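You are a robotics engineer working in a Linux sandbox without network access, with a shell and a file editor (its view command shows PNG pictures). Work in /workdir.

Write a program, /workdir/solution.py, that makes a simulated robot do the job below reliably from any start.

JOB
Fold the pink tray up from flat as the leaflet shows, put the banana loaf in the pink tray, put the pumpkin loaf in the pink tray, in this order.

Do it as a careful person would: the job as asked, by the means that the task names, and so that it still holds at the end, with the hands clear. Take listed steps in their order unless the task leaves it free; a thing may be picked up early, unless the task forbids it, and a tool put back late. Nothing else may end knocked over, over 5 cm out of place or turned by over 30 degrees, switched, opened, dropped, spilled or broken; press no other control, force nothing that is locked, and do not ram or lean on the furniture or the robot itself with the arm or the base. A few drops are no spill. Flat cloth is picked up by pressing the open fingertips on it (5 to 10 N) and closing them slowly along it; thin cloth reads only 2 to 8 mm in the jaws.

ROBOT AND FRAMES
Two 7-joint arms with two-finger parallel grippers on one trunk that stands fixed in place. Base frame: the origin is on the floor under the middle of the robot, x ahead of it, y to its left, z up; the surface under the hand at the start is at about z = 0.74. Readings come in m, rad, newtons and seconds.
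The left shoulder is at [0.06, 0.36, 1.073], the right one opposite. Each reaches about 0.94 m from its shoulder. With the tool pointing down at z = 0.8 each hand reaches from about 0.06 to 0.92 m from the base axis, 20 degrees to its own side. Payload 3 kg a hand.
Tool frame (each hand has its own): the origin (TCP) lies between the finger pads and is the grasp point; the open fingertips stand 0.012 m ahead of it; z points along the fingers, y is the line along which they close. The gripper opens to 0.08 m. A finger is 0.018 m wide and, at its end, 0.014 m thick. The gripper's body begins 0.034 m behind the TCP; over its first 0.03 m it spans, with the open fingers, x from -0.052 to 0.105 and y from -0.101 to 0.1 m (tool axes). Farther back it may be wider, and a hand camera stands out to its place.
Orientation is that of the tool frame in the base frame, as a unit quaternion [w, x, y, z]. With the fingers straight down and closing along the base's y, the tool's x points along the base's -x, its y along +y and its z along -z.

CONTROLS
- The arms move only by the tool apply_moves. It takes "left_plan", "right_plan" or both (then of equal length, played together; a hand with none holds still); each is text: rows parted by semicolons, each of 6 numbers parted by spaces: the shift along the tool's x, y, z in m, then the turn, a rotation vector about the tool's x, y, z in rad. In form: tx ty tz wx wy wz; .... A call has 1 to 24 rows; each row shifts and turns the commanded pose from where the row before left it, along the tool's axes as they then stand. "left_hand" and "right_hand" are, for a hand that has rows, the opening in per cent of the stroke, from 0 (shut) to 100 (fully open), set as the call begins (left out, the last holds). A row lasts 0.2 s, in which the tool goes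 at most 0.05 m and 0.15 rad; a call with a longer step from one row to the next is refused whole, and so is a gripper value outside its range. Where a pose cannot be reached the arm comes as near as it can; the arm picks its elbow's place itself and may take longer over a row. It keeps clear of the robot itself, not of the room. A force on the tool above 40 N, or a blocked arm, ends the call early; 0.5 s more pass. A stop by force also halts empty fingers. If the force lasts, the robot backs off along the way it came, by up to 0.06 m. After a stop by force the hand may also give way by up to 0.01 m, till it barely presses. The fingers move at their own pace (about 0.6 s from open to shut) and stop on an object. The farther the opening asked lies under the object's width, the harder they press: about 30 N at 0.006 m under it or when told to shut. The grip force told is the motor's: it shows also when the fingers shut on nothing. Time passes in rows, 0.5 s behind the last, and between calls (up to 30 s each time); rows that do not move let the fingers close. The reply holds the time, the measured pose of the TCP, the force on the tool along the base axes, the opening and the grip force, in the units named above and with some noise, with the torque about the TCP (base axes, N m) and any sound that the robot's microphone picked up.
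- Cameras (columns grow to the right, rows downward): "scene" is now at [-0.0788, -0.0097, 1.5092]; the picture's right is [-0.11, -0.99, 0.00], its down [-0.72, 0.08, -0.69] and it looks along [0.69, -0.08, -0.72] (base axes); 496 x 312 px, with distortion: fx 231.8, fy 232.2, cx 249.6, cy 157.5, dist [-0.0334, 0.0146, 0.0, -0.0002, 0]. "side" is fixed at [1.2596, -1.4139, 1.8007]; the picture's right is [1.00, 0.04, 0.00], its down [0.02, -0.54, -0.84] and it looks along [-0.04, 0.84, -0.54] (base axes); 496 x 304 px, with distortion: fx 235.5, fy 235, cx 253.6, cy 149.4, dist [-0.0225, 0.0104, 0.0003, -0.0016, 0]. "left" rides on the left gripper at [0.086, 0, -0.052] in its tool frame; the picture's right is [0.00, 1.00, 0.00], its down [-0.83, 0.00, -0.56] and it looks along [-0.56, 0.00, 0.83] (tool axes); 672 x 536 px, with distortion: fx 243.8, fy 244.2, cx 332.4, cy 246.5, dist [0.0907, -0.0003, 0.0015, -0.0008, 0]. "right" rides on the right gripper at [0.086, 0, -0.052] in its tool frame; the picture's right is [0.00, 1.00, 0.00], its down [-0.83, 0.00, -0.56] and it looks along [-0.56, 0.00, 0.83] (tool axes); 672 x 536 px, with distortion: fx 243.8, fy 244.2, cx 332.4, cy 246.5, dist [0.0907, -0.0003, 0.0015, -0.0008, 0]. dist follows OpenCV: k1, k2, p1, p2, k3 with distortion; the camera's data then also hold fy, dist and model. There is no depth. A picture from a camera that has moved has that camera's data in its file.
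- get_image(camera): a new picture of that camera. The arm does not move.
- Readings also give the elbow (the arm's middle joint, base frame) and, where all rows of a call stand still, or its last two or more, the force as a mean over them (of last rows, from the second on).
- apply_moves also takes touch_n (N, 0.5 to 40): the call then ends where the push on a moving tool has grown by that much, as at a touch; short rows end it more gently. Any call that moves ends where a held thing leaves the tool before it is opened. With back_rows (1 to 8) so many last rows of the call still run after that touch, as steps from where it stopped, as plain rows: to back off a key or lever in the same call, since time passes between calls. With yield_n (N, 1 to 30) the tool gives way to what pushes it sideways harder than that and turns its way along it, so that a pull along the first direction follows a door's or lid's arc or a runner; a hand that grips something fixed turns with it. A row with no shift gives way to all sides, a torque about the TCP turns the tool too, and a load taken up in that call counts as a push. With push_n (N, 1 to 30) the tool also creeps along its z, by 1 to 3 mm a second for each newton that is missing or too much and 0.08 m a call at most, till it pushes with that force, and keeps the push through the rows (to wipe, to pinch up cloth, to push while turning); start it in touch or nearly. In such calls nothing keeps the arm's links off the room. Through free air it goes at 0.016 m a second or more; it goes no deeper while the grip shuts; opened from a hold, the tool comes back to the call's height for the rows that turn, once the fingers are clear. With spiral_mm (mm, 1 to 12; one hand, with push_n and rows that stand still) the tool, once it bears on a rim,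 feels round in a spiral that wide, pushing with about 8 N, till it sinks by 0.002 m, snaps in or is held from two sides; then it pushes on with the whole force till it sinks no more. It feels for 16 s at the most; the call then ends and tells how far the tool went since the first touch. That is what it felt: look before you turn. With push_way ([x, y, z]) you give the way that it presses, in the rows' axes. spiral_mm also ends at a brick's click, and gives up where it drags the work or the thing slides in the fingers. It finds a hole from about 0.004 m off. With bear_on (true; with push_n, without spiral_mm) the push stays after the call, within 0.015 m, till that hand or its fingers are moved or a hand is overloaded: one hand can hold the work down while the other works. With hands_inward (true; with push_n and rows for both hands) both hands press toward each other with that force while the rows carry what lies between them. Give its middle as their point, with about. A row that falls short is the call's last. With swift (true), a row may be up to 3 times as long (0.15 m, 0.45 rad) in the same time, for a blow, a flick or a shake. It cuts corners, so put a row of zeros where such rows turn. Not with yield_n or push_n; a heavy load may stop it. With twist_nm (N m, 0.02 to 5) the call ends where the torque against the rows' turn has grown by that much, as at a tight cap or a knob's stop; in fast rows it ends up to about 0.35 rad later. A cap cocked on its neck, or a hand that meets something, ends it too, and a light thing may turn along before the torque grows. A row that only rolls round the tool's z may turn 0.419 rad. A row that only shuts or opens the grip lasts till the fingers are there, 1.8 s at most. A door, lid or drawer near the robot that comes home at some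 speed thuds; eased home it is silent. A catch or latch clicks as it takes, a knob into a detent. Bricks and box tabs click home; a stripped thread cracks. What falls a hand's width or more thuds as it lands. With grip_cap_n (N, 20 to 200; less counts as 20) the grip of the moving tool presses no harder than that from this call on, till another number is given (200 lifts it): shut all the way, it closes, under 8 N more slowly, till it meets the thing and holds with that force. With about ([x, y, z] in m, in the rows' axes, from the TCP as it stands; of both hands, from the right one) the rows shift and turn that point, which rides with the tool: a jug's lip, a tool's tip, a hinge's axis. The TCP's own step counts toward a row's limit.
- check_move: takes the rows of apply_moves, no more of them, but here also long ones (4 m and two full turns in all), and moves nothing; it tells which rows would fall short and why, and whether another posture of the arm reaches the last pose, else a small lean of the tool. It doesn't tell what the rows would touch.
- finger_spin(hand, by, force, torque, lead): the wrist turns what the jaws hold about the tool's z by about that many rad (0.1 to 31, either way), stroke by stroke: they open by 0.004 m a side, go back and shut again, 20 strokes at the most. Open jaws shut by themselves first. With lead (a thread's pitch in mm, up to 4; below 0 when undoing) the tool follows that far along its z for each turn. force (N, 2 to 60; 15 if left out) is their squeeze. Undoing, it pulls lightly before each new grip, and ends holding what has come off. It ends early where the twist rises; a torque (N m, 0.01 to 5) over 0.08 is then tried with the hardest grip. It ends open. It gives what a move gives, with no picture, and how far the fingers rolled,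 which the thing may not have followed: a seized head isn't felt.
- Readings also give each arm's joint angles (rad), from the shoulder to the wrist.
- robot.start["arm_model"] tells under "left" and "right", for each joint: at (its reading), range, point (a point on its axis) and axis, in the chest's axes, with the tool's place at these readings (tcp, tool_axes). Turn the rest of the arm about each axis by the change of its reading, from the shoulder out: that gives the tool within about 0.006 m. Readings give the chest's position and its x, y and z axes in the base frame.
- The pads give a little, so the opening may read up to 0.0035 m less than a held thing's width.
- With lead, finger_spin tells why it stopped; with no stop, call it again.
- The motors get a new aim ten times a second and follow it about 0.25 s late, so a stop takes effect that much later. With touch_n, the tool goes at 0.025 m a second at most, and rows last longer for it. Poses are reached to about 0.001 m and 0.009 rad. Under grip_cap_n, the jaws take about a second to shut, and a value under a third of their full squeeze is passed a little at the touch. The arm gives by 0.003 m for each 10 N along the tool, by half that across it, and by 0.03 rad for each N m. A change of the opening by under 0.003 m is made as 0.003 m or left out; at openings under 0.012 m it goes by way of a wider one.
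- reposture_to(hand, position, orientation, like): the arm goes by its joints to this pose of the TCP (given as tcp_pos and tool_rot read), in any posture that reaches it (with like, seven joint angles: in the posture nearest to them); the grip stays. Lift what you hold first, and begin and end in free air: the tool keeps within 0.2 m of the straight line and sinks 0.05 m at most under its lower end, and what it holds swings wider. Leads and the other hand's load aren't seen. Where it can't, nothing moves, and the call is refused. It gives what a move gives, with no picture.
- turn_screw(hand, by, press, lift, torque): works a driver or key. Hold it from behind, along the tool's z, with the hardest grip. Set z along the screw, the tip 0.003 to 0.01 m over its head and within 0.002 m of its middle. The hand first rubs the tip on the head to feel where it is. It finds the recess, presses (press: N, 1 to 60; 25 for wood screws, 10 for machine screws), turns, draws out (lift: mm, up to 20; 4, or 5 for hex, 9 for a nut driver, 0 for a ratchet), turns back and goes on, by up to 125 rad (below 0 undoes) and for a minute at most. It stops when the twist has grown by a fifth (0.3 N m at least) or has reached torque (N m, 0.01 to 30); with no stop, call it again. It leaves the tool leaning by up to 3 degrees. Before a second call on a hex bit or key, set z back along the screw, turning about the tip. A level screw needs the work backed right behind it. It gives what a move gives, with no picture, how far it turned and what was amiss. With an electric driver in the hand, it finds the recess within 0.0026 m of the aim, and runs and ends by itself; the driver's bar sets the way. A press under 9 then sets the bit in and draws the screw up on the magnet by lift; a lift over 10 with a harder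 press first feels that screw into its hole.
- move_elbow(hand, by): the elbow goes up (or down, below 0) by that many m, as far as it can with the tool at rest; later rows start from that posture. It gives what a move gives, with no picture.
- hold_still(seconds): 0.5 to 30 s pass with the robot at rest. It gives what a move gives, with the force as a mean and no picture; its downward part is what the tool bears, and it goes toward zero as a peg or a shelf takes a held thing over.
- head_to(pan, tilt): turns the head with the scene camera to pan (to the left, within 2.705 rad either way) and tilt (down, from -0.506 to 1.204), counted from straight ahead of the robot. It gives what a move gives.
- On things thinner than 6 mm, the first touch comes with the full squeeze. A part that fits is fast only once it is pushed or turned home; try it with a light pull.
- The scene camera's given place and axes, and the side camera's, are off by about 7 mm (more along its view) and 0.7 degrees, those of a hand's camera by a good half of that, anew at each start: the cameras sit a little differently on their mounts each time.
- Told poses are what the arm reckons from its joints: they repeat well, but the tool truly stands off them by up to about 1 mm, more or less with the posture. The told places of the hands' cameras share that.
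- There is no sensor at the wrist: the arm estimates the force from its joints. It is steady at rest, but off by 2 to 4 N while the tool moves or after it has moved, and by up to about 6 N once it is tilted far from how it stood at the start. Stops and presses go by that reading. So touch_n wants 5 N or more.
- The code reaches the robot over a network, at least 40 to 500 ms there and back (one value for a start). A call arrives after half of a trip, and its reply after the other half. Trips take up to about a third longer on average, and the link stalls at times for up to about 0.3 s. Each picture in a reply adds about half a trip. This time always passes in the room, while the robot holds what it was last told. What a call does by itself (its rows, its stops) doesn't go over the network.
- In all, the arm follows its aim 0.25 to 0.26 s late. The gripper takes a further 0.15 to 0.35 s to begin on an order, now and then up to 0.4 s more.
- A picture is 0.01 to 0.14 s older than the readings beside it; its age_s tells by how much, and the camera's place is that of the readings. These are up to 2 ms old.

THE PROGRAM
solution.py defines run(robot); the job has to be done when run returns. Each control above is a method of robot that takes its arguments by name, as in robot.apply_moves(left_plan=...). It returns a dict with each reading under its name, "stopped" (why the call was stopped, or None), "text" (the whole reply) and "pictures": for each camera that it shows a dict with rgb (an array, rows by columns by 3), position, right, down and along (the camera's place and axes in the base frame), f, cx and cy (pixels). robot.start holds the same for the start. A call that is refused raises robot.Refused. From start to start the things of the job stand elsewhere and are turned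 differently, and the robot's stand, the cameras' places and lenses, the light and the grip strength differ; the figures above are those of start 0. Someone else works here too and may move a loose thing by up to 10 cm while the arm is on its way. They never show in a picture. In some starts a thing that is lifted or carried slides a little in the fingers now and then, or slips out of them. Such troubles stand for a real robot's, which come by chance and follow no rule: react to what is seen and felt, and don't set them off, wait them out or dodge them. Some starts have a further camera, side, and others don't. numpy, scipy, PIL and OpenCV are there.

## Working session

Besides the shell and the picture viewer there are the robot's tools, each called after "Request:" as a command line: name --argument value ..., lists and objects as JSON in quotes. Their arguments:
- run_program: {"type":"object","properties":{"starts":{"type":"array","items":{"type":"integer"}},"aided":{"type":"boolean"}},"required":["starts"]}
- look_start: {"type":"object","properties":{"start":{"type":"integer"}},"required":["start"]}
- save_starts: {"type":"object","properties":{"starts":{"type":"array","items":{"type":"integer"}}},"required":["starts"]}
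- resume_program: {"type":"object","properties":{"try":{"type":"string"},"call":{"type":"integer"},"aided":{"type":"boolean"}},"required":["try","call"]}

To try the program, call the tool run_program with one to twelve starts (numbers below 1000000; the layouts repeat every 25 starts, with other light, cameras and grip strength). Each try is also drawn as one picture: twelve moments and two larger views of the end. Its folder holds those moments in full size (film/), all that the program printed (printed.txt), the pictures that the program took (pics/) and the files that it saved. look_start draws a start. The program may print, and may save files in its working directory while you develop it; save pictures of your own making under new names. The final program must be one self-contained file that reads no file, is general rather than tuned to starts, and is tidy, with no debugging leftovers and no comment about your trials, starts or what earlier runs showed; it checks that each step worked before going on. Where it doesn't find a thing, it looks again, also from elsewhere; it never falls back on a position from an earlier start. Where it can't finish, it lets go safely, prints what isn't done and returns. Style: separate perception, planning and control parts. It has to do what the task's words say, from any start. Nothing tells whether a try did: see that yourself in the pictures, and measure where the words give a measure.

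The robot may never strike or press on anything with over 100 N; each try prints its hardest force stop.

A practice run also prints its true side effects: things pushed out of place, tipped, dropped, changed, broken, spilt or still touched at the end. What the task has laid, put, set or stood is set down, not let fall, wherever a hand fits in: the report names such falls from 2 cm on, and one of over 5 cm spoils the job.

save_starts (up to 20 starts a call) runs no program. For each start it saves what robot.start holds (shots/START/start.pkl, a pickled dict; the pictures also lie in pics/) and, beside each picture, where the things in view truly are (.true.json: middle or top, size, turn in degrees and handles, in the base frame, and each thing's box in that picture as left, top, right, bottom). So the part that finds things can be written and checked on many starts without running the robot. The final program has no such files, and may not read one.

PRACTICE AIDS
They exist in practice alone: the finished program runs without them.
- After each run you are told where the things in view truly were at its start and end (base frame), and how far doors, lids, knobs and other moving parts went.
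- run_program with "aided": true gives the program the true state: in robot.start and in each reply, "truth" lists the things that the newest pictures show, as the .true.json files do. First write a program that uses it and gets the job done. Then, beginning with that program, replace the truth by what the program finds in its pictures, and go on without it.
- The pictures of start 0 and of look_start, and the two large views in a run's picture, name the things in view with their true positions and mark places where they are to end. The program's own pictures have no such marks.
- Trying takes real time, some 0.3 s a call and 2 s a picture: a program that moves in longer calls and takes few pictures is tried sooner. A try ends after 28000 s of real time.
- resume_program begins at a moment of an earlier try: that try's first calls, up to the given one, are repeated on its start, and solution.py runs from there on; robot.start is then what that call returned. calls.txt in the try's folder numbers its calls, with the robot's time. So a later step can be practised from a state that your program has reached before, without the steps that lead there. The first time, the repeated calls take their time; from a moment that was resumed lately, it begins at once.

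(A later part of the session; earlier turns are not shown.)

View /workdir/tmp/a.png

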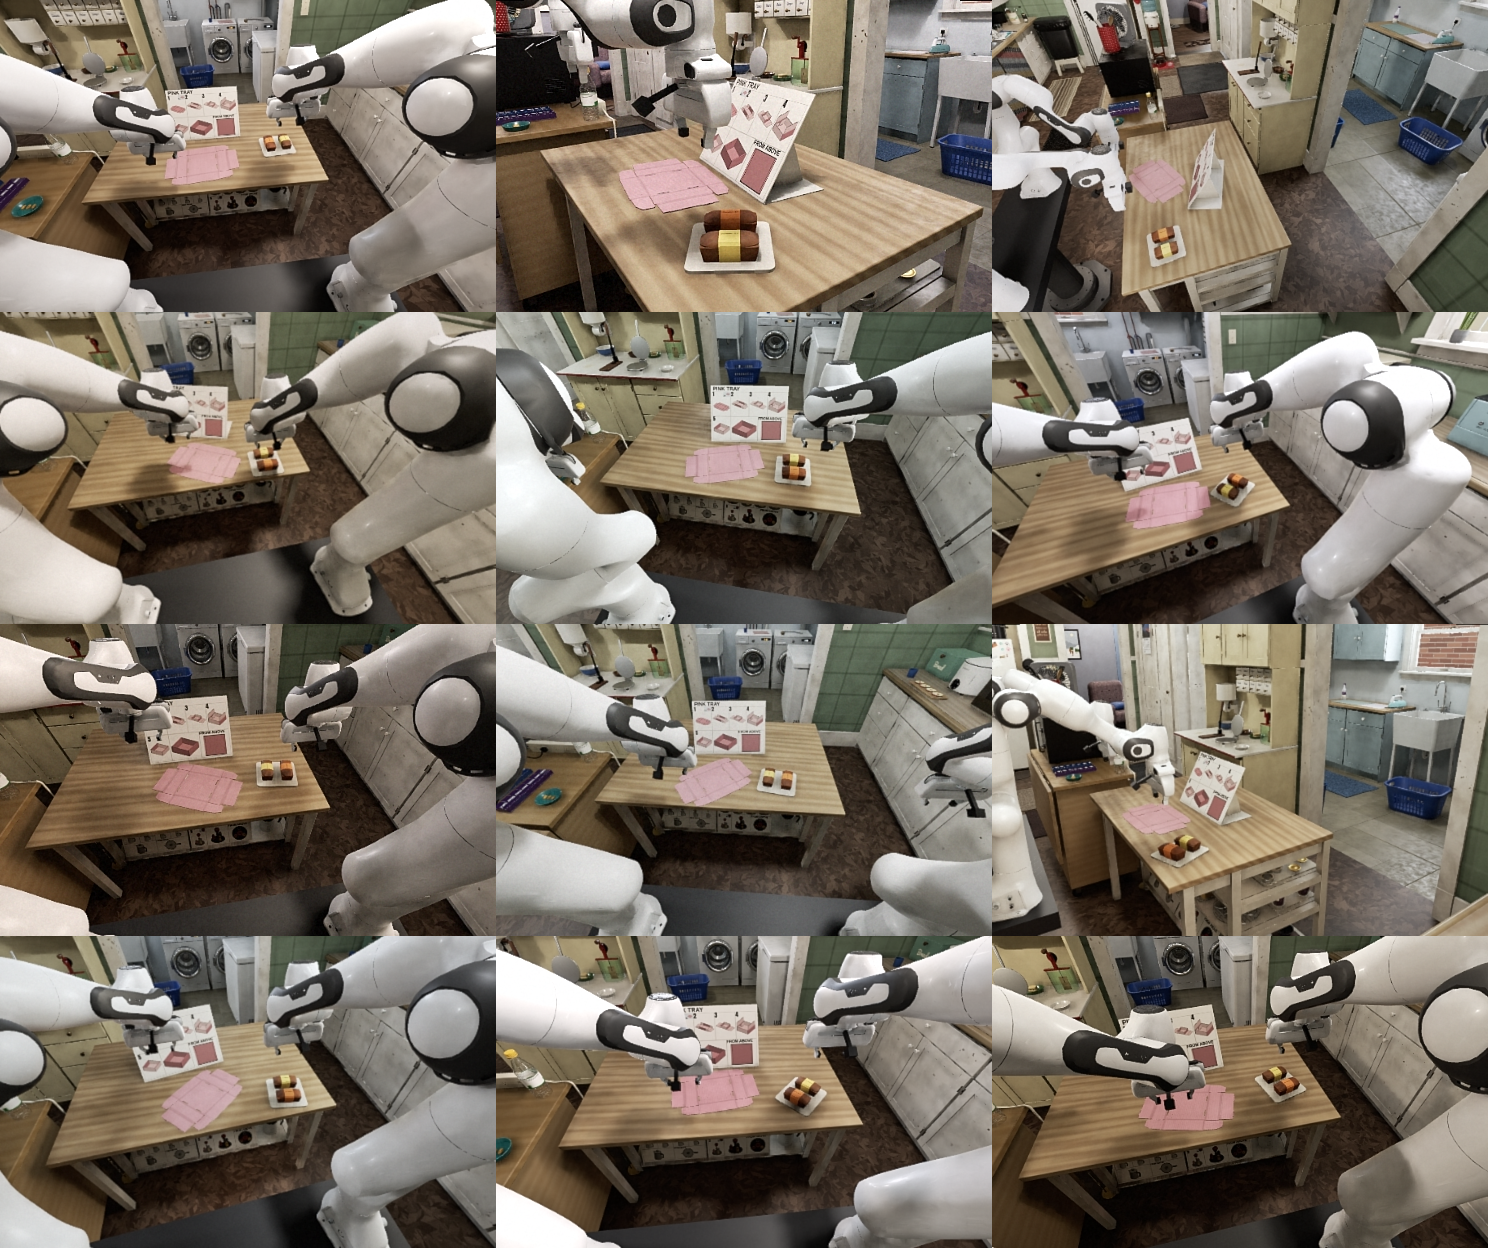

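```bash
cd /workdir; cat > tools/lib0.py <<'EOF'
import numpy as np, cv2, time, pickle
from scipy.spatial.transform import Rotation as Rot
np.set_printoptions(precision=4, suppress=True, linewidth=160)

def qmat(q): return Rot.from_quat([q[1],q[2],q[3],q[0]]).as_matrix()
def rv(v): return Rot.from_rotvec(v).as_matrix()
def rz(a): return rv([0,0,a])
DOWN=np.diag([-1.,1.,-1.])
class Bot:
    def __init__(s,robot):
        s.r=robot; s.last=robot.start; s.T={}; s.cmd={}; s.n=0
        s.note(robot.start)
        for h in('left','right'): s.cmd[h]=s.pose(h)
    def note(s,rep):
        s.last=rep
        t=rep.get('truth')
        if t is not None:
            if isinstance(t,dict): t=t.get('things',[])
            for x in t: s.T[x['name']]=x
    def pose(s,h): return np.array(s.last[h+'_tcp_pos']),qmat(s.last[h+'_tool_rot'])
    def force(s,h): return np.array(s.last[h+'_force'])
    def sync(s,h): s.cmd[h]=s.pose(h)
    def go(s,left=None,right=None,v=0.04,w=0.13,lo=None,ro=None,still=0,say=None,**kw):
        W={h:(x if isinstance(x,list) else [x]) for h,x in(('left',left),('right',right)) if x is not None}
        K=max(len(x) for x in W.values())
        cur={h:s.cmd[h] for h in W}; seq={h:[] for h in W}
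        for k in range(K):
            tg={h:W[h][min(k,len(W[h])-1)] for h in W}
            tg={h:(np.array(tg[h][0],float),tg[h][1]) for h in W}
            dr={h:Rot.from_matrix(cur[h][1].T@tg[h][1]).as_rotvec() for h in W}
            n=max(1,int(np.ceil(max(max(np.linalg.norm(tg[h][0]-cur[h][0])/v,np.linalg.norm(dr[h])/w) for h in W)-1e-6)))
            for h in W:
                for i in range(1,n+1): seq[h].append((cur[h][0]+(tg[h][0]-cur[h][0])*i/n,cur[h][1]@rv(dr[h]*i/n)))
                cur[h]=tg[h]
        for h in W: seq[h]+= [seq[h][-1]]*still
        N=len(next(iter(seq.values())))
        for a in range(0,N,24):
            args=dict(kw)
            for h in W:
                rows=[];p,R=s.cmd[h]
                for q,Q in seq[h][a:a+24]:
                    rows.append(' '.join('%.6f'%x for x in np.r_[R.T@(q-p),Rot.from_matrix(R.T@Q).as_rotvec()])); p,R=q,Q
                args[h+'_plan']='; '.join(rows); s.cmd[h]=(p,R)
                o=lo if h=='left' else ro
                if o is not None: args[h+'_hand']=o/0.08*100
            rep=s.r.apply_moves(**args); s.note(rep); s.n+=1
            if rep['stopped']:
                print('   STOP',rep['stopped'])
                for h in W: s.sync(h)
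                break
        if say is not None: s.say(say,list(W))
        return rep
    def say(s,tag,hs=('left','right')):
        for h in hs:
            p,R=s.pose(h); e=Rot.from_matrix(R@s.cmd[h][1].T).as_rotvec()
            print('%s t=%.1f %s p=%s err=%s rerr=%.3f F=%s op=%.4f'%(tag,s.last['time_s'],h[0],p,np.round((p-s.cmd[h][0])*1e3,1),np.linalg.norm(e),np.round(s.force(h),1),s.last[h+'_opening']), s.last.get('sound',''))
    def pic(s,c):
        rep=s.r.get_image(camera=c); s.note(rep); return rep['pictures'][c]
    def angles(s,tag=''):
        o=[]
        for n in ['front wall','back wall','left front ear','left back ear','right front ear','right back ear','left outer wall','left wall top','left inner wall','right outer wall','right wall top','right inner wall']:
            t=s.T.get('pink tray '+n); o.append('%s=%s'%(''.join(x[0] for x in n.split()),t['now'] if t else '?'))
        t=s.T['pink tray']; print('  ANG',tag,' '.join(o),t['centre'],t['yaw'],t['tilt'])
EOF
cat > tools/e1.py <<'EOF'
def run(robot):
    b=Bot(robot)
    print([m for m in dir(robot) if not m.startswith('_')])
    print(type(robot.start['truth']))
    c=np.array(b.T['pink tray']['centre'])
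    rep=b.go(left=([c[0]-0.02,c[1]+0.05,0.95],DOWN),right=([0.55,-0.2,0.95],DOWN),say='a')
    print(rep.keys()); print(rep['text']); print(list(rep['pictures']))
    b.pic('left')
    b.go(left=([c[0]+0.08,c[1],0.90],DOWN@rv([0,0.5,0])),lo=0.0,say='b')
    rep=robot.get_image(camera='left'); print(rep['text']); print(rep.keys())
    b.go(left=([c[0],c[1]+0.03,0.77],DOWN),say='c')
    b.go(left=([c[0],c[1]+0.03,0.745],DOWN),v=0.002,touch_n=6,say='touch')
    print(b.last['text'])
    b.go(left=b.cmd['left'],still=3,say='still')
    b.go(left=(b.cmd['left'][0]+[0,0,0.02],DOWN),still=3,say='up')
    b.go(left=([c[0]-0.16,c[1]+0.03,0.77],DOWN),say='c')
    b.go(left=([c[0]-0.16,c[1]+0.03,0.745],DOWN),v=0.002,touch_n=6,say='touch')
    b.go(left=b.cmd['left'],still=3,say='still')
    b.pic('left')
    for i in range(4):
        b.go(left=(b.cmd['left'][0]+[0,0,0.0005],DOWN),still=3,say='up')
    b.go(left=([0.55,0.1,0.9],rz(np.pi/2)@DOWN),lo=0.04,say='c')
    b.go(right=([0.55,-0.12,0.95],rv([0.9,0,0])@rz(np.pi/2)@DOWN),say='c')
    b.pic('right')
    b.go(left=([0.55,0.1,0.9],DOWN),say='c')
    b.pic('right')
EOF
cat > tools/mk.sh <<'EOF'
#!/bin/bash
cd /workdir; cat "$@" > solution.py
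EOF
chmod +x tools/mk.sh; tools/mk.sh tools/lib0.py tools/e1.py
```

```text
(no output)
```

Request:
run_program --starts '[0]' --aided true

```text
start 0: the program ran to its end; ended at 33 s after 21 calls; force stops 0; side effects: none; picture: runs/002_start0/film.png
truly, at the start (base frame, m): pink tray middle [0.682, 0.131, 0.741], turned -91.0 degrees; banana loaf middle [0.662, -0.221, 0.771], turned 102.0 degrees; pink tray inside top [0.686, 0.131, 0.743], turned -91.0 degrees; pumpkin loaf middle [0.572, -0.239, 0.771], turned 102.0 degrees; loaf board middle [0.617, -0.23, 0.744], turned 102.0 degrees; pink tray left front ear middle [0.58, 0.248, 0.741], turned to 0.0 degrees (shut 90.0, open 0.0); pink tray left outer wall middle [0.684, 0.241, 0.741], turned to 0.0 degrees (shut 90.0, open 0.0); pink tray left wall top middle [0.684, 0.271, 0.741], turned to 0.0 degrees (shut 90.0, open 0.0); pink tray left inner wall middle [0.685, 0.3, 0.741], turned to 0.0 degrees (shut 90.0, open 0.0); pink tray front wall middle [0.577, 0.132, 0.741], turned to 0.0 degrees (shut 90.0, open 0.0); pink tray left back ear middle [0.788, 0.245, 0.741], turned to 0.0 degrees (shut 90.0, open 0.0); pink tray right front ear middle [0.577, 0.017, 0.741], turned to 0.0 degrees (shut 90.0, open 0.0); pink tray back wall middle [0.788, 0.129, 0.741], turned to -0.0 degrees (shut 90.0, open 0.0); pink tray right inner wall middle [0.68, -0.038, 0.741], turned to 0.0 degrees (shut 90.0, open 0.0); pink tray right outer wall middle [0.681, 0.021, 0.741], turned to 0.0 degrees (shut 90.0, open 0.0); pink tray right wall top middle [0.681, -0.009, 0.741], turned to 0.0 degrees (shut 90.0, open 0.0)
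truly, at the end (base frame, m): pink tray middle [0.683, 0.131, 0.741], turned -91.0 degrees; banana loaf middle [0.662, -0.221, 0.771], turned 102.0 degrees; pink tray inside top [0.687, 0.131, 0.743], turned -91.0 degrees; pumpkin loaf middle [0.572, -0.239, 0.771], turned 102.0 degrees; pink tray front wall middle [0.577, 0.132, 0.742], turned to 0.0 degrees (shut 90.0, open 0.0); pink tray right front ear middle [0.577, 0.016, 0.742], turned to 0.0 degrees (shut 90.0, open 0.0); pink tray left front ear middle [0.58, 0.248, 0.742], turned to 0.0 degrees (shut 90.0, open 0.0); pink tray right outer wall middle [0.681, 0.021, 0.742], turned to 0.0 degrees (shut 90.0, open 0.0); pink tray right wall top middle [0.681, -0.009, 0.742], turned to -0.0 degrees (shut 90.0, open 0.0); loaf board middle [0.617, -0.23, 0.744], turned 102.0 degrees; pink tray right inner wall middle [0.681, -0.039, 0.742], turned to -0.0 degrees (shut 90.0, open 0.0); pink tray left outer wall middle [0.684, 0.241, 0.742], turned to 0.0 degrees (shut 90.0, open 0.0); pink tray left wall top middle [0.684, 0.271, 0.742], turned to -0.0 degrees (shut 90.0, open 0.0); pink tray back wall middle [0.788, 0.129, 0.742], turned to 0.0 degrees (shut 90.0, open 0.0); pink tray left inner wall middle [0.685, 0.3, 0.742], turned to -0.0 degrees (shut 90.0, open 0.0); pink tray right back ear middle [0.786, 0.014, 0.742], turned to 0.0 degrees (shut 90.0, open 0.0)
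truly, parts that move: pink tray left front ear turns from 90 (shut) to 0 (open) degrees: 0 at the start, 0 to 0 on the way, 0 at the end; pink tray left outer wall turns from 90 (shut) to 0 (open) degrees: 0 at the start, 0 to 0 on the way, 0 at the end; pink tray left wall top turns from 90 (shut) to 0 (open) degrees: 0 at the start, 0 to 0 on the way, -0 at the end; pink tray left inner wall turns from 90 (shut) to 0 (open) degrees: 0 at the start, 0 to 0 on the way, -0 at the end; pink tray front wall turns from 90 (shut) to 0 (open) degrees: 0 at the start, 0 to 0 on the way, 0 at the end; pink tray left back ear turns from 90 (shut) to 0 (open) degrees: 0 at the start, 0 to 0 on the way, 0 at the end; pink tray right front ear turns from 90 (shut) to 0 (open) degrees: 0 at the start, 0 to 0 on the way, 0 at the end; pink tray back wall turns from 90 (shut) to 0 (open) degrees: -0 at the start, -0 to -0 on the way, 0 at the end
 as much as was asked; the commanded pose now lies on the row's line, as far along as the tool got
touch t=8.6 l p=[0.6759 0.1695 0.7563] err=[0. 0. 0.] rerr=0.000 F=[ 0.9  1.8 -1.8] op=0.0000 
time_s: 8.6
left_tcp_pos: [0.6759, 0.1695, 0.7563]
left_tool_rot: [0.043, 0.001, 0.999, 0.001]
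left_force: [0.9, 1.8, -1.8]
left_moment: [0.04, 0.04, 0.13]
left_opening: 0.0
left_finger_force: 23.2
left_joint angles: [0.258, 0.756, 0.042, 1.861, -0.127, 0.445, 0.398]
left_elbow: [0.3269, 0.286, 1.2461]
right_tcp_pos: [0.5497, -0.1998, 0.9497]
right_tool_rot: [0.0, 0.0, 1.0, 0.0]
right_force: [0.0, -0.5, -1.8]
right_moment: [-0.09, 0.12, 0.11]
right_opening: 0.08
right_finger_force: 0.0
right_joint angles: [0.168, 0.075, 0.148, 2.32, -0.016, 0.747, 0.328]
right_elbow: [0.1608, -0.3301, 1.3821]
left joints allow a turn about the tool's z of: [4.538, -2.269]
chest position: [-0.0001, -0.0001, 1.0731]
chest axes: [[1.0, 0.0, 0.0], [0.0, 1.0, 0.0], [0.0, 0.0, 1.0]]
head pan, tilt: [-0.113, 0.81]
stopped in row 11 (left hand): the force on the tool changed by as much as was asked; the commanded pose now lies on the row's line, as far along as the tool got
still t=10.0 l p=[0.676  0.1695 0.7563] err=[0.1 0.  0. ] rerr=0.002 F=[ 1.   1.8 -1.8] op=0.0000 
up t=11.4 l p=[0.676  0.1702 0.7759] err=[ 0.1  0.7 -0.4] rerr=0.002 F=[ 0.5  0.5 -0.6] op=0.0000 
c t=12.8 l p=[0.5216 0.1617 0.7702] err=[-0.4  0.7  0.2] rerr=0.006 F=[ 2.3  0.6 -0.6] op=0.0000 
   STOP stopped in row 12 (left hand): the force on the tool changed by as much as was asked; the commanded pose now lies on the row's line, as far along as the tool got
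touch t=15.7 l p=[0.5216 0.161  0.7524] err=[0. 0. 0.] rerr=0.000 F=[-0.5  0.3  0.2] op=0.0000 
still t=17.1 l p=[0.5216 0.1611 0.7524] err=[0.  0.1 0. ] rerr=0.000 F=[-0.6  0.2  0.4] op=0.0000 
up t=18.6 l p=[0.5216 0.1611 0.7524] err=[ 0.   0.1 -0.5] rerr=0.002 F=[-0.6  0.4  0.4] op=0.0000 
up t=20.0 l p=[0.5218 0.161  0.7535] err=[0.2 0.  0.1] rerr=0.002 F=[ 0.   0.5 -0.3] op=0.0000 
up t=21.4 l p=[0.5218 0.161  0.7536] err=[ 0.2  0.  -0.3] rerr=0.002 F=[-0.1  0.5 -0.4] op=0.0000 
up t=22.8 l p=[0.5219 0.1612 0.7546] err=[0.3 0.2 0.2] rerr=0.002 F=[ 0.2  0.3 -1.2] op=0.0000 
c t=26.0 l p=[0.5508 0.1005 0.9008] err=[0.8 0.5 0.8] rerr=0.004 F=[ 0.5 -1.9 -2.7] op=0.0400 
c t=29.4 r p=[ 0.5495 -0.1197  0.9499] err=[-0.5  0.3 -0.1] rerr=0.007 F=[-0.6 -2.7 -2.4] op=0.0800 
c t=32.8 l p=[0.5506 0.1004 0.9004] err=[0.6 0.4 0.4] rerr=0.000 F=[ 0.7  1.9 -0.5] op=0.0400
```

```bash
cd /workdir; ls runs/002_start0 runs/002_start0/pics runs/002_start0/film; head -50 runs/002_start0/printed.txt | cut -c1-400; cat runs/002_start0/calls.txt | cut -c1-200 | head -30
```

```text
runs/002_start0:
calls.txt
film
film.png
pics
printed.txt
solution.py

runs/002_start0/film:
00_0s.png
01_6s.png
02_6s.png
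03_11s.png
04_11s.png
05_17s.png
06_17s.png
07_23s.png
08_23s.png
09_29s.png
10_29s.png
11_33s.png

runs/002_start0/pics:
000_left.json
000_left.png
000_right.json
000_right.png
000_scene.json
000_scene.png
000_side.json
000_side.png
002_left.json
002_left.png
004_left.json
004_left.png
015_left.json
015_left.png
024_right.json
024_right.png
026_right.json
026_right.png
['Refused', 'start']
<class 'list'>
a t=1.4 l p=[0.6621 0.181  0.9495] err=[ 0.1  0.  -0.5] rerr=0.003 F=[0.7 1.5 0. ] op=0.0800 
a t=1.4 r p=[ 0.5499 -0.1992  0.9501] err=[-0.1  0.8  0.1] rerr=0.000 F=[-0.4 -0.7  0.3] op=0.0800 
dict_keys(['stopped', 'text', 'time_s', 'left_tcp_pos', 'left_tool_rot', 'left_force', 'left_moment', 'left_opening', 'left_finger_force', 'left_joint angles', 'left_elbow', 'right_tcp_pos', 'right_tool_rot', 'right_force', 'right_moment', 'right_opening', 'right_finger_force', 'right_joint angles', 'right_elbow', "left joints allow a turn about the tool's z of", "right joints allow a turn about t
time_s: 1.4
left_tcp_pos: [0.6621, 0.181, 0.9495]
left_tool_rot: [0.0, -0.001, 1.0, 0.001]
left_force: [0.7, 1.5, 0.0]
left_moment: [-0.07, 0.19, 0.22]
left_opening: 0.08
left_finger_force: 0.1
left_joint angles: [0.192, 0.375, 0.105, 1.888, -0.051, 0.881, 0.325]
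left_elbow: [0.2469, 0.3148, 1.337]
right_tcp_pos: [0.5499, -0.1992, 0.9501]
right_tool_rot: [0.0, 0.0, 1.0, 0.0]
right_force: [-0.4, -0.7, 0.3]
right_moment: [0.0, -0.09, 0.06]
right_opening: 0.08
right_finger_force: 0.0
right_joint angles: [0.168, 0.075, 0.148, 2.318, -0.017, 0.75, 0.33]
right_elbow: [0.162, -0.33, 1.3821]
left joints allow a turn about the tool's z of: [4.538, -1.92]
right joints allow a turn about the tool's z of: [1.745, -4.014]
chest position: [-0.0004, -0.0001, 1.0731]
chest axes: [[1.0, 0.0, 0.0002], [0.0, 1.0, 0.0], [-0.0002, 0.0, 1.0]]
head pan, tilt: [-0.113, 0.81]
[]
b t=3.5 l p=[0.7433 0.1401 0.9078] err=[-18.7   9.1   7.8] rerr=0.085 F=[ 0.9  1.2 -0.7] op=0.0000 
taken
dict_keys(['stopped', 'text', 'taken', 'truth', 'pictures'])
c t=5.8 l p=[0.6746 0.1701 0.7723] err=[-7.4  9.1  2.3] rerr=0.090 F=[1.  1.5 0.7] op=0.0000 
   STOP stopped in row 11 (left hand): the force on the tool changed by as much as was asked; the commanded pose now lies on the row's line, as far along as the tool got
touch t=8.6 l p=[0.6759 0.1695 0.7563] err=[0. 0. 0.] rerr=0.000 F=[ 0.9  1.8 -1.8] op=0.0000 
time_s: 8.6
left_tcp_pos: [0.6759, 0.1695, 0.7563]
left_tool_rot: [0.043, 0.001, 0.999, 0.001]
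left_force: [0.9, 1.8, -1.8]
left_moment: [0.04, 0.04, 0.13]
left_opening: 0.0
left_finger_force: 23.2
left_joint angles: [0.258, 0.756, 0.042, 1.861, -0.127, 0.445, 0.398]
left_elbow: [0.3269, 0.286, 1.2461]
right_tcp_pos: [0.5497, -0.1998, 0.9497]
right_tool_rot: [0.0, 0.0, 1.0, 0.0]
right_force: [0.0, -0.5, -1.8]
right_moment: [-0.09, 0.12, 0.11]
right_opening: 0.08
right_finger_force: 0.0
right_joint angles: [0.168, 0.075, 0.148, 2.32, -0.016, 0.747, 0.328]
1 1.4 s apply_moves
2 1.5 s get_image
3 3.5 s apply_moves
4 3.6 s get_image
5 5.8 s apply_moves
6 8.6 s apply_moves
7 10.0 s apply_moves
8 11.4 s apply_moves
9 12.8 s apply_moves
10 15.7 s apply_moves
11 17.1 s apply_moves
12 17.2 s get_image
13 18.6 s apply_moves
14 20.0 s apply_moves
15 21.4 s apply_moves
16 22.8 s apply_moves
17 26.0 s apply_moves
18 29.4 s apply_moves
19 29.5 s get_image
20 32.8 s apply_moves
21 32.9 s get_image
```

View /workdir/runs/002_start0/film.png

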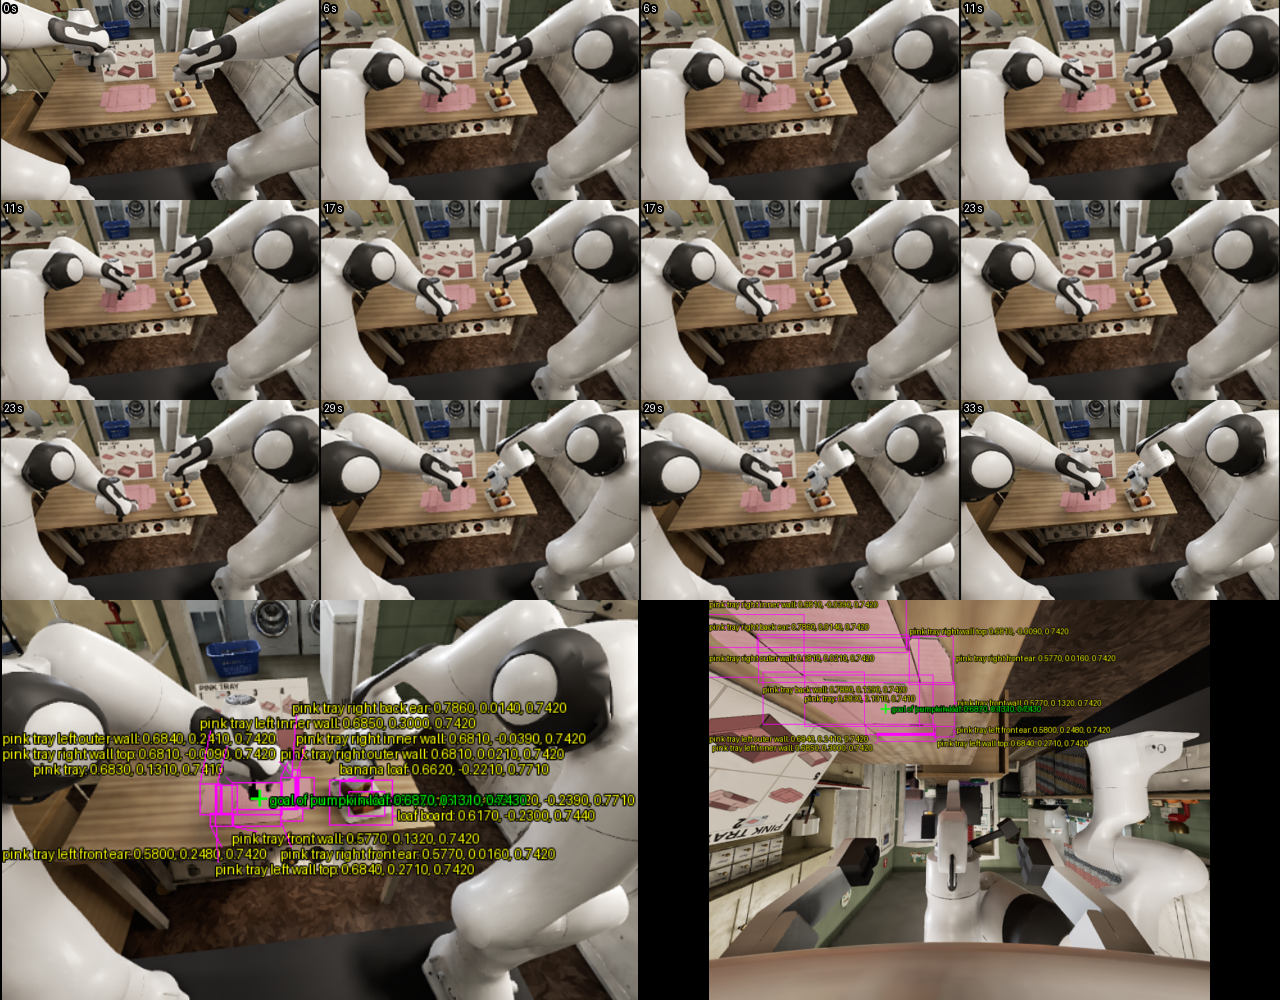

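```bash
cd /workdir; python3 -c "
from PIL import Image
W=Image.new('RGB',(1344,1072))
d='runs/002_start0/pics/'
W.paste(Image.open(d+'002_left.png'),(0,0))
W.paste(Image.open(d+'015_left.png'),(672,0))
W.paste(Image.open(d+'024_right.png').crop((210,150,490,373)).resize((672,536),Image.LANCZOS).rotate(180),(0,536))
W.paste(Image.open(d+'026_right.png').crop((210,150,490,373)).resize((672,536),Image.LANCZOS).rotate(180),(672,536))
W.save('tmp/a.png')
"
```

```text
(no output)
```

View /workdir/tmp/a.png

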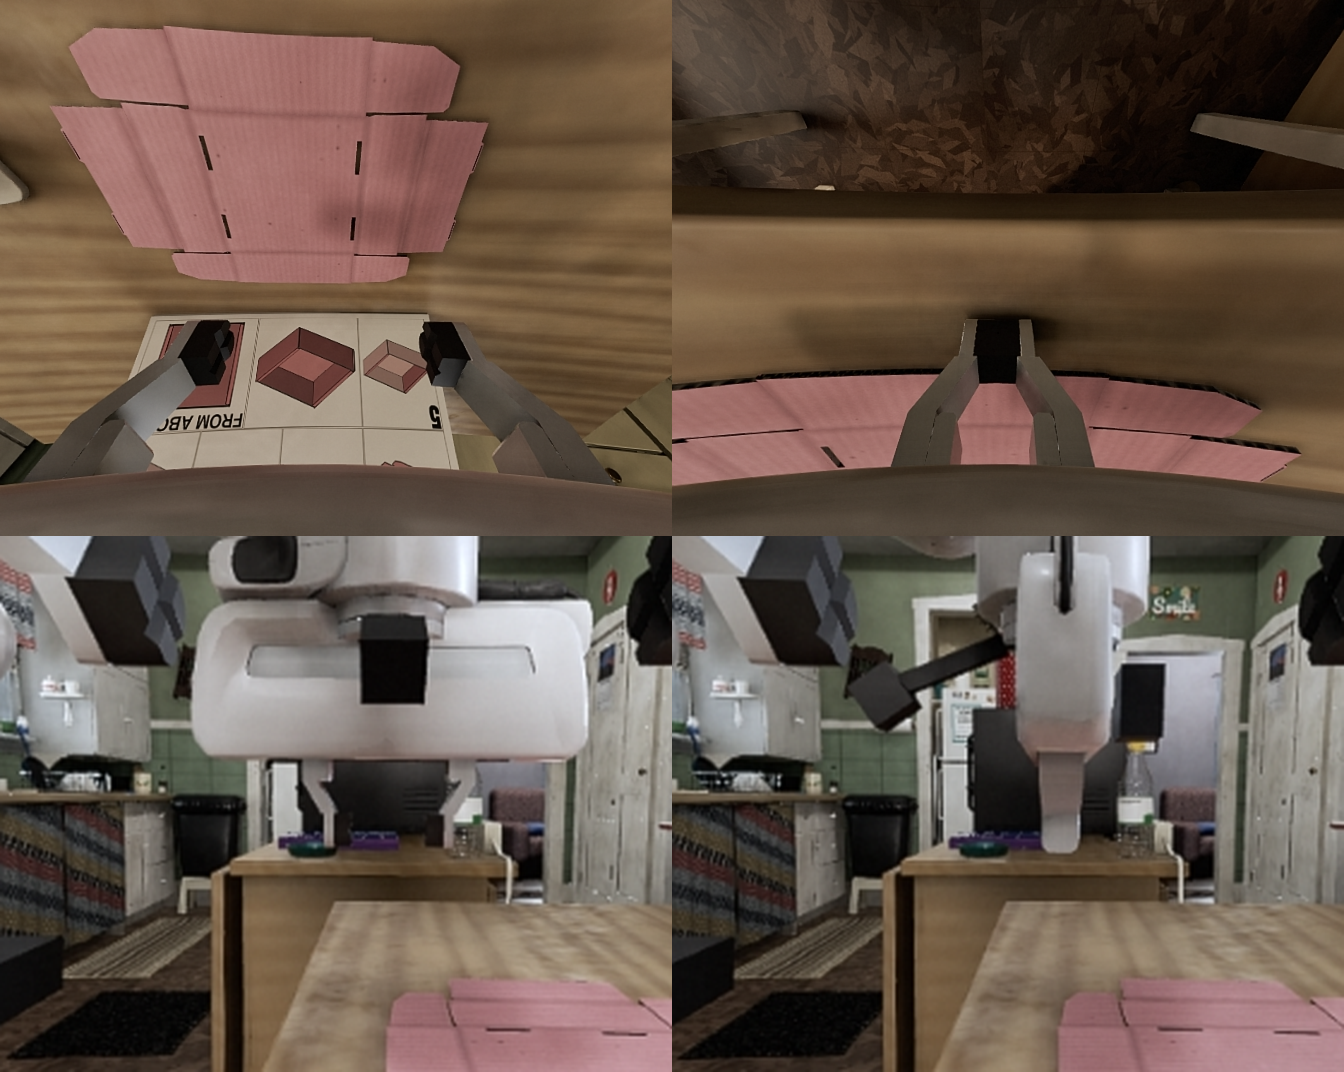

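```bash
cd /workdir; python3 - <<'EOF'
s=open('tools/lib0.py').read()
s=s.replace("""        s.last=rep
        t=""","""        if 'time_s' in rep:
            s.last=rep
            for l in rep['text'].split('\\n'):
                if not l.startswith(('time_s','left_','right_','chest','head pan','left joints allow','right joints allow','stopped in row')): print('   NOTE',l[:300])
        t=""")
s=s.replace("print('   STOP',rep['stopped'])","print('   STOP',rep['stopped'][:90])")
s+='''
class Frame:
    def __init__(s,c,yaw,z=0.74):
        s.c=np.array([c[0],c[1],z]); s.R=rz(yaw); s.yaw=yaw
    def P(s,p,R): return s.c+s.R@np.array(p,float), s.R@R
    def inv(s,p): return s.R.T@(np.array(p)-s.c)
def tray_frame(b):
    t=b.T['pink tray']; y=t['yaw']
    if y>0: y-=180
    return Frame(t['centre'],np.radians(y))
def tool(camdeg,tilt=(0,0,0)):
    """down-pointing tool whose camera side faces camdeg in the tray frame; tilt: rotvec in tray frame, degrees"""
    return rv(np.radians(tilt))@rz(np.radians(camdeg)-np.pi)@DOWN
def at(F,pt,R,local):
    return F.P(np.array(pt,float)-R@np.array(local,float),R)
'''
open('tools/lib0.py','w').write(s)
EOF
cat > tools/e2.py <<'EOF'
def run(robot):
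    b=Bot(robot); F=tray_frame(b)
    RL=tool(180); RR=tool(0,(3,0,0))
    pad=np.array([0,0.04*np.sign(-RR[1,1]),0.012]); tip=[0,0,0.012]
    print(pad)
    b.go(left=at(F,[-0.11,0.05,0.1],RL,tip),right=at(F,[0.04,-0.142,0.1],RR,pad),lo=0.03,say='pre')
    b.go(left=at(F,[-0.11,0.05,0.012],RL,tip),right=at(F,[0.04,-0.142,0.012],RR,pad),say='pre')
    b.go(right=at(F,[0.04,-0.142,-0.004],RR,pad),v=0.002,touch_n=6,say='table')
    p,R=b.pose('right'); q=F.inv(p+R@pad); print('pad',q); z0=q[2]
    b.go(left=at(F,[-0.11,0.05,-0.004],RL,tip),v=0.002,touch_n=6,say='card')
    b.go(left=b.cmd['left'],still=6,push_n=10,bear_on=True,say='hold')
    b.go(right=at(F,[0.04,-0.134,z0+0.0004],RR,pad),v=0.003,say='near')
    def arc(a,r,dz=0):
        a=np.radians(a); return at(F,[0.04,-0.079-r*np.cos(a),z0+0.0004+r*np.sin(a)+dz],RR,pad)
    b.go(right=arc(0,0.053),v=0.001,say='push'); b.pic('right'); b.angles()
    b.go(right=arc(0,0.052),v=0.001,say='push'); b.angles()
    for a in (5,10,20,30,45):
        b.go(right=[arc(x,0.052-x*0.00005) for x in np.linspace(a-4,a,3)],v=0.002,say='arc%d'%a); b.angles(a)
    b.pic('right'); b.angles(); b.say('end')
EOF
tools/mk.sh tools/lib0.py tools/e2.py
```

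```text
(no output)
```

Request:
run_program --starts '[0]' --aided true

```text
start 0: the program ran to its end; ended at 22 s after 15 calls; force stops 0; side effects: sale tray left side is still touched; picture: runs/003_start0/film.png
truly, at the start (base frame, m): pink tray middle [0.682, 0.131, 0.741], turned -91.0 degrees; banana loaf middle [0.662, -0.221, 0.771], turned 102.0 degrees; pink tray inside top [0.686, 0.131, 0.743], turned -91.0 degrees; pumpkin loaf middle [0.572, -0.239, 0.771], turned 102.0 degrees; loaf board middle [0.617, -0.23, 0.744], turned 102.0 degrees; pink tray left front ear middle [0.58, 0.248, 0.741], turned to 0.0 degrees (shut 90.0, open 0.0); pink tray left outer wall middle [0.684, 0.241, 0.741], turned to 0.0 degrees (shut 90.0, open 0.0); pink tray left wall top middle [0.684, 0.271, 0.741], turned to 0.0 degrees (shut 90.0, open 0.0); pink tray left inner wall middle [0.685, 0.3, 0.741], turned to 0.0 degrees (shut 90.0, open 0.0); pink tray front wall middle [0.577, 0.132, 0.741], turned to 0.0 degrees (shut 90.0, open 0.0); pink tray left back ear middle [0.788, 0.245, 0.741], turned to 0.0 degrees (shut 90.0, open 0.0); pink tray right front ear middle [0.577, 0.017, 0.741], turned to 0.0 degrees (shut 90.0, open 0.0); pink tray back wall middle [0.788, 0.129, 0.741], turned to -0.0 degrees (shut 90.0, open 0.0); pink tray right inner wall middle [0.68, -0.038, 0.741], turned to 0.0 degrees (shut 90.0, open 0.0); pink tray right outer wall middle [0.681, 0.021, 0.741], turned to 0.0 degrees (shut 90.0, open 0.0); pink tray right wall top middle [0.681, -0.009, 0.741], turned to 0.0 degrees (shut 90.0, open 0.0)
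truly, at the end (base frame, m): pink tray middle [0.683, 0.131, 0.742], turned -91.0 degrees; banana loaf middle [0.662, -0.221, 0.771], turned 102.0 degrees; pink tray inside top [0.687, 0.131, 0.743], turned -91.0 degrees; pumpkin loaf middle [0.572, -0.239, 0.771], turned 102.0 degrees; pink tray left outer wall middle [0.685, 0.241, 0.741], turned to -0.0 degrees (shut 90.0, open 0.0); pink tray left back ear middle [0.789, 0.245, 0.742], turned to 0.0 degrees (shut 90.0, open 0.0); pink tray left wall top middle [0.685, 0.271, 0.741], turned to 0.0 degrees (shut 90.0, open 0.0); pink tray front wall middle [0.578, 0.132, 0.742], turned to -0.0 degrees (shut 90.0, open 0.0); pink tray left inner wall middle [0.685, 0.3, 0.742], turned to -0.0 degrees (shut 90.0, open 0.0); pink tray right front ear middle [0.578, 0.016, 0.742], turned to -0.0 degrees (shut 90.0, open 0.0); pink tray right outer wall middle [0.682, 0.021, 0.742], turned to -0.0 degrees (shut 90.0, open 0.0); pink tray back wall middle [0.789, 0.129, 0.742], turned to 0.0 degrees (shut 90.0, open 0.0); pink tray right wall top middle [0.682, -0.009, 0.742], turned to -0.0 degrees (shut 90.0, open 0.0); pink tray left front ear middle [0.58, 0.247, 0.742], turned to 0.0 degrees (shut 90.0, open 0.0); pink tray right inner wall middle [0.681, -0.039, 0.742], turned to -0.0 degrees (shut 90.0, open 0.0); pink tray right back ear middle [0.786, 0.014, 0.742], turned to 0.0 degrees (shut 90.0, open 0.0)
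truly, parts that move: pink tray left front ear turns from 90 (shut) to 0 (open) degrees: 0 at the start, 0 to 0 on the way, 0 at the end; pink tray left outer wall turns from 90 (shut) to 0 (open) degrees: 0 at the start, 0 to 0 on the way, -0 at the end; pink tray left wall top turns from 90 (shut) to 0 (open) degrees: 0 at the start, 0 to 0 on the way, 0 at the end; pink tray left inner wall turns from 90 (shut) to 0 (open) degrees: 0 at the start, 0 to 0 on the way, -0 at the end; pink tray front wall turns from 90 (shut) to 0 (open) degrees: 0 at the start, 0 to 0 on the way, -0 at the end; pink tray left back ear turns from 90 (shut) to 0 (open) degrees: 0 at the start, 0 to 0 on the way, 0 at the end; pink tray right front ear turns from 90 (shut) to 0 (open) degrees: 0 at the start, 0 to 0 on the way, -0 at the end; pink tray back wall turns from 90 (shut) to 0 (open) degrees: -0 at the start, -0 to -0 on the way, 0 at the end
1] err=[0. 0. 0.] rerr=0.000 F=[ 0.  -1.4  0.5] op=0.0800 
pad [ 0.0395 -0.1411  0.0011]
   STOP stopped in row 7 (left hand): the force on the tool changed by as much as was asked; the c
card t=8.8 l p=[0.7334 0.2399 0.7554] err=[0. 0. 0.] rerr=0.000 F=[ 0.7  1.1 -0.4] op=0.0297 
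hold t=10.8 l p=[0.7343 0.2397 0.7553] err=[ 0.9 -0.2 -0.1] rerr=0.003 F=[-1.7  2.  10.3] op=0.0295 
near t=12.0 r p=[0.5862 0.0927 0.7556] err=[-0.4  0.   0. ] rerr=0.003 F=[-0.1 -1.  -0.9] op=0.0800 
push t=13.0 r p=[0.5885 0.0924 0.7561] err=[-0.1 -0.2  0.5] rerr=0.003 F=[-0.4 -0.8 -0.8] op=0.0800 
  ANG  fw=-0.0 bw=0.0 lfe=0.0 lbe=0.0 rfe=0.0 rbe=0.0 low=-0.0 lwt=0.0 liw=-0.0 row=0.0 rwt=-0.0 riw=-0.0 [0.683, 0.131, 0.742] -91.0 0
push t=13.9 r p=[0.5892 0.0934 0.7555] err=[-0.4  0.8 -0.1] rerr=0.003 F=[ 0.5 -0.7 -1.1] op=0.0800 
  ANG  fw=-0.0 bw=0.0 lfe=0.0 lbe=0.0 rfe=0.0 rbe=0.0 low=-0.0 lwt=0.0 liw=-0.0 row=-0.0 rwt=-0.0 riw=-0.0 [0.683, 0.131, 0.742] -91.0 0
arc5 t=15.1 r p=[0.5903 0.0928 0.7601] err=[0.2 0.2 0. ] rerr=0.003 F=[ 0.3 -0.7 -1.2] op=0.0800 
  ANG 5 fw=-0.0 bw=0.0 lfe=0.0 lbe=0.0 rfe=0.0 rbe=0.0 low=-0.0 lwt=0.0 liw=-0.0 row=-0.0 rwt=-0.0 riw=-0.0 [0.683, 0.131, 0.742] -91.0 0
arc10 t=16.3 r p=[0.5913 0.0925 0.7646] err=[ 0.4 -0.1  0.1] rerr=0.003 F=[ 0.5 -0.5 -1.6] op=0.0800 
  ANG 10 fw=-0.0 bw=0.0 lfe=0.0 lbe=0.0 rfe=0.0 rbe=0.0 low=-0.0 lwt=0.0 liw=-0.0 row=-0.0 rwt=-0.0 riw=-0.0 [0.683, 0.131, 0.742] -91.0 0
arc20 t=17.8 r p=[0.5937 0.092  0.7728] err=[-0.  -0.5 -0.2] rerr=0.004 F=[-1.1 -0.2 -1.5] op=0.0800 
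  ANG 20 fw=-0.0 bw=0.0 lfe=0.0 lbe=0.0 rfe=-0.0 rbe=0.0 low=-0.0 lwt=0.0 liw=-0.0 row=-0.0 rwt=-0.0 riw=-0.0 [0.683, 0.131, 0.742] -91.0 0
arc30 t=19.4 r p=[0.5977 0.0926 0.7812] err=[-0.2  0.1  0.4] rerr=0.004 F=[ 1.3 -0.1 -1.5] op=0.0800 
  ANG 30 fw=-0.0 bw=0.0 lfe=0.0 lbe=0.0 rfe=-0.0 rbe=0.0 low=-0.0 lwt=0.0 liw=-0.0 row=-0.0 rwt=-0.0 riw=-0.0 [0.683, 0.131, 0.742] -91.0 0
arc45 t=21.4 r p=[0.6068 0.092  0.7909] err=[ 0.3 -0.3  0.2] rerr=0.003 F=[ 0.3  0.  -0.9] op=0.0800 
  ANG 45 fw=-0.0 bw=0.0 lfe=0.0 lbe=0.0 rfe=-0.0 rbe=0.0 low=-0.0 lwt=0.0 liw=-0.0 row=-0.0 rwt=-0.0 riw=-0.0 [0.683, 0.131, 0.742] -91.0 0
  ANG  fw=-0.0 bw=0.0 lfe=0.0 lbe=0.0 rfe=-0.0 rbe=0.0 low=-0.0 lwt=0.0 liw=-0.0 row=-0.0 rwt=-0.0 riw=-0.0 [0.683, 0.131, 0.742] -91.0 0
end t=21.4 l p=[0.7343 0.2397 0.7553] err=[ 0.9 -0.2 -0.1] rerr=0.003 F=[-1.7  2.  10.1] op=0.0295 
end t=21.4 r p=[0.6068 0.092  0.7909] err=[ 0.3 -0.3  0.2] rerr=0.003 F=[ 0.3  0.  -0.9] op=0.0800
```

```bash
cd /workdir; cat > tools/vis.py <<'EOF'
import numpy as np, cv2, json
from PIL import Image
def load(path):
    c=json.load(open(path.replace('.png','.json'))); c={k:(np.array(v) if isinstance(v,list) else v) for k,v in c.items()}
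    c['rgb']=np.array(Image.open(path).convert('RGB')); return c
def project(c,P):
    d=np.asarray(P,float)-c['position']; z=d@c['along']; x=d@c['right']/z; y=d@c['down']/z
    k1,k2,p1,p2,k3=c['dist']; r=x*x+y*y; g=1+k1*r+k2*r*r+k3*r**3
    return np.stack([c['cx']+c['f']*(x*g+2*p1*x*y+p2*(r+2*x*x)), c['cy']+c['fy']*(y*g+p1*(r+2*y*y)+2*p2*x*y)],-1),z
def rect(c,ctr,yaw,z,hx,hy,res):
    X,Y=np.meshgrid(np.arange(-hx,hx,res),np.arange(hy,-hy,-res))
    P=np.stack([ctr[0]+X*np.cos(yaw)-Y*np.sin(yaw),ctr[1]+X*np.sin(yaw)+Y*np.cos(yaw),np.full_like(X,z)],-1)
    uv,d=project(c,P); uv[d<0.01]=-100
    return cv2.remap(c['rgb'],uv[...,0].astype('f4'),uv[...,1].astype('f4'),cv2.INTER_CUBIC)
EOF
ls runs/003_start0/pics; python3 - <<'EOF'
import sys; sys.path.insert(0,'tools')
from vis import *
c=load('runs/002_start0/pics/002_left.png')
im=rect(c,[0.6825,0.131],np.radians(-90.8),0.743,0.22,0.15,1/3000)
for x in range(-200,201,20):
    u=int((x+220)*3); cv2.line(im,(u,0),(u,12),(0,0,255),1); cv2.putText(im,str(x),(u-12,24),0,0.4,(0,0,255))
for y in range(-140,141,20):
    v=int((150-y)*3); cv2.line(im,(0,v),(12,v),(0,0,255),1); cv2.putText(im,str(y),(14,v+4),0,0.4,(0,0,255))
Image.fromarray(im).save('tmp/a.png')
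import glob
f=sorted(glob.glob('runs/003_start0/pics/*right.png'))
W=Image.new('RGB',(1344,536)); W.paste(Image.open(f[1]),(0,0)); W.paste(Image.open(f[1]).crop((380,270,520,382)).resize((672,536),Image.LANCZOS),(672,0)); W.save('tmp/b.png')
EOF
```

```text
000_left.json
000_left.png
000_right.json
000_right.png
000_scene.json
000_scene.png
000_side.json
000_side.png
010_right.json
010_right.png
018_right.json
018_right.png
```

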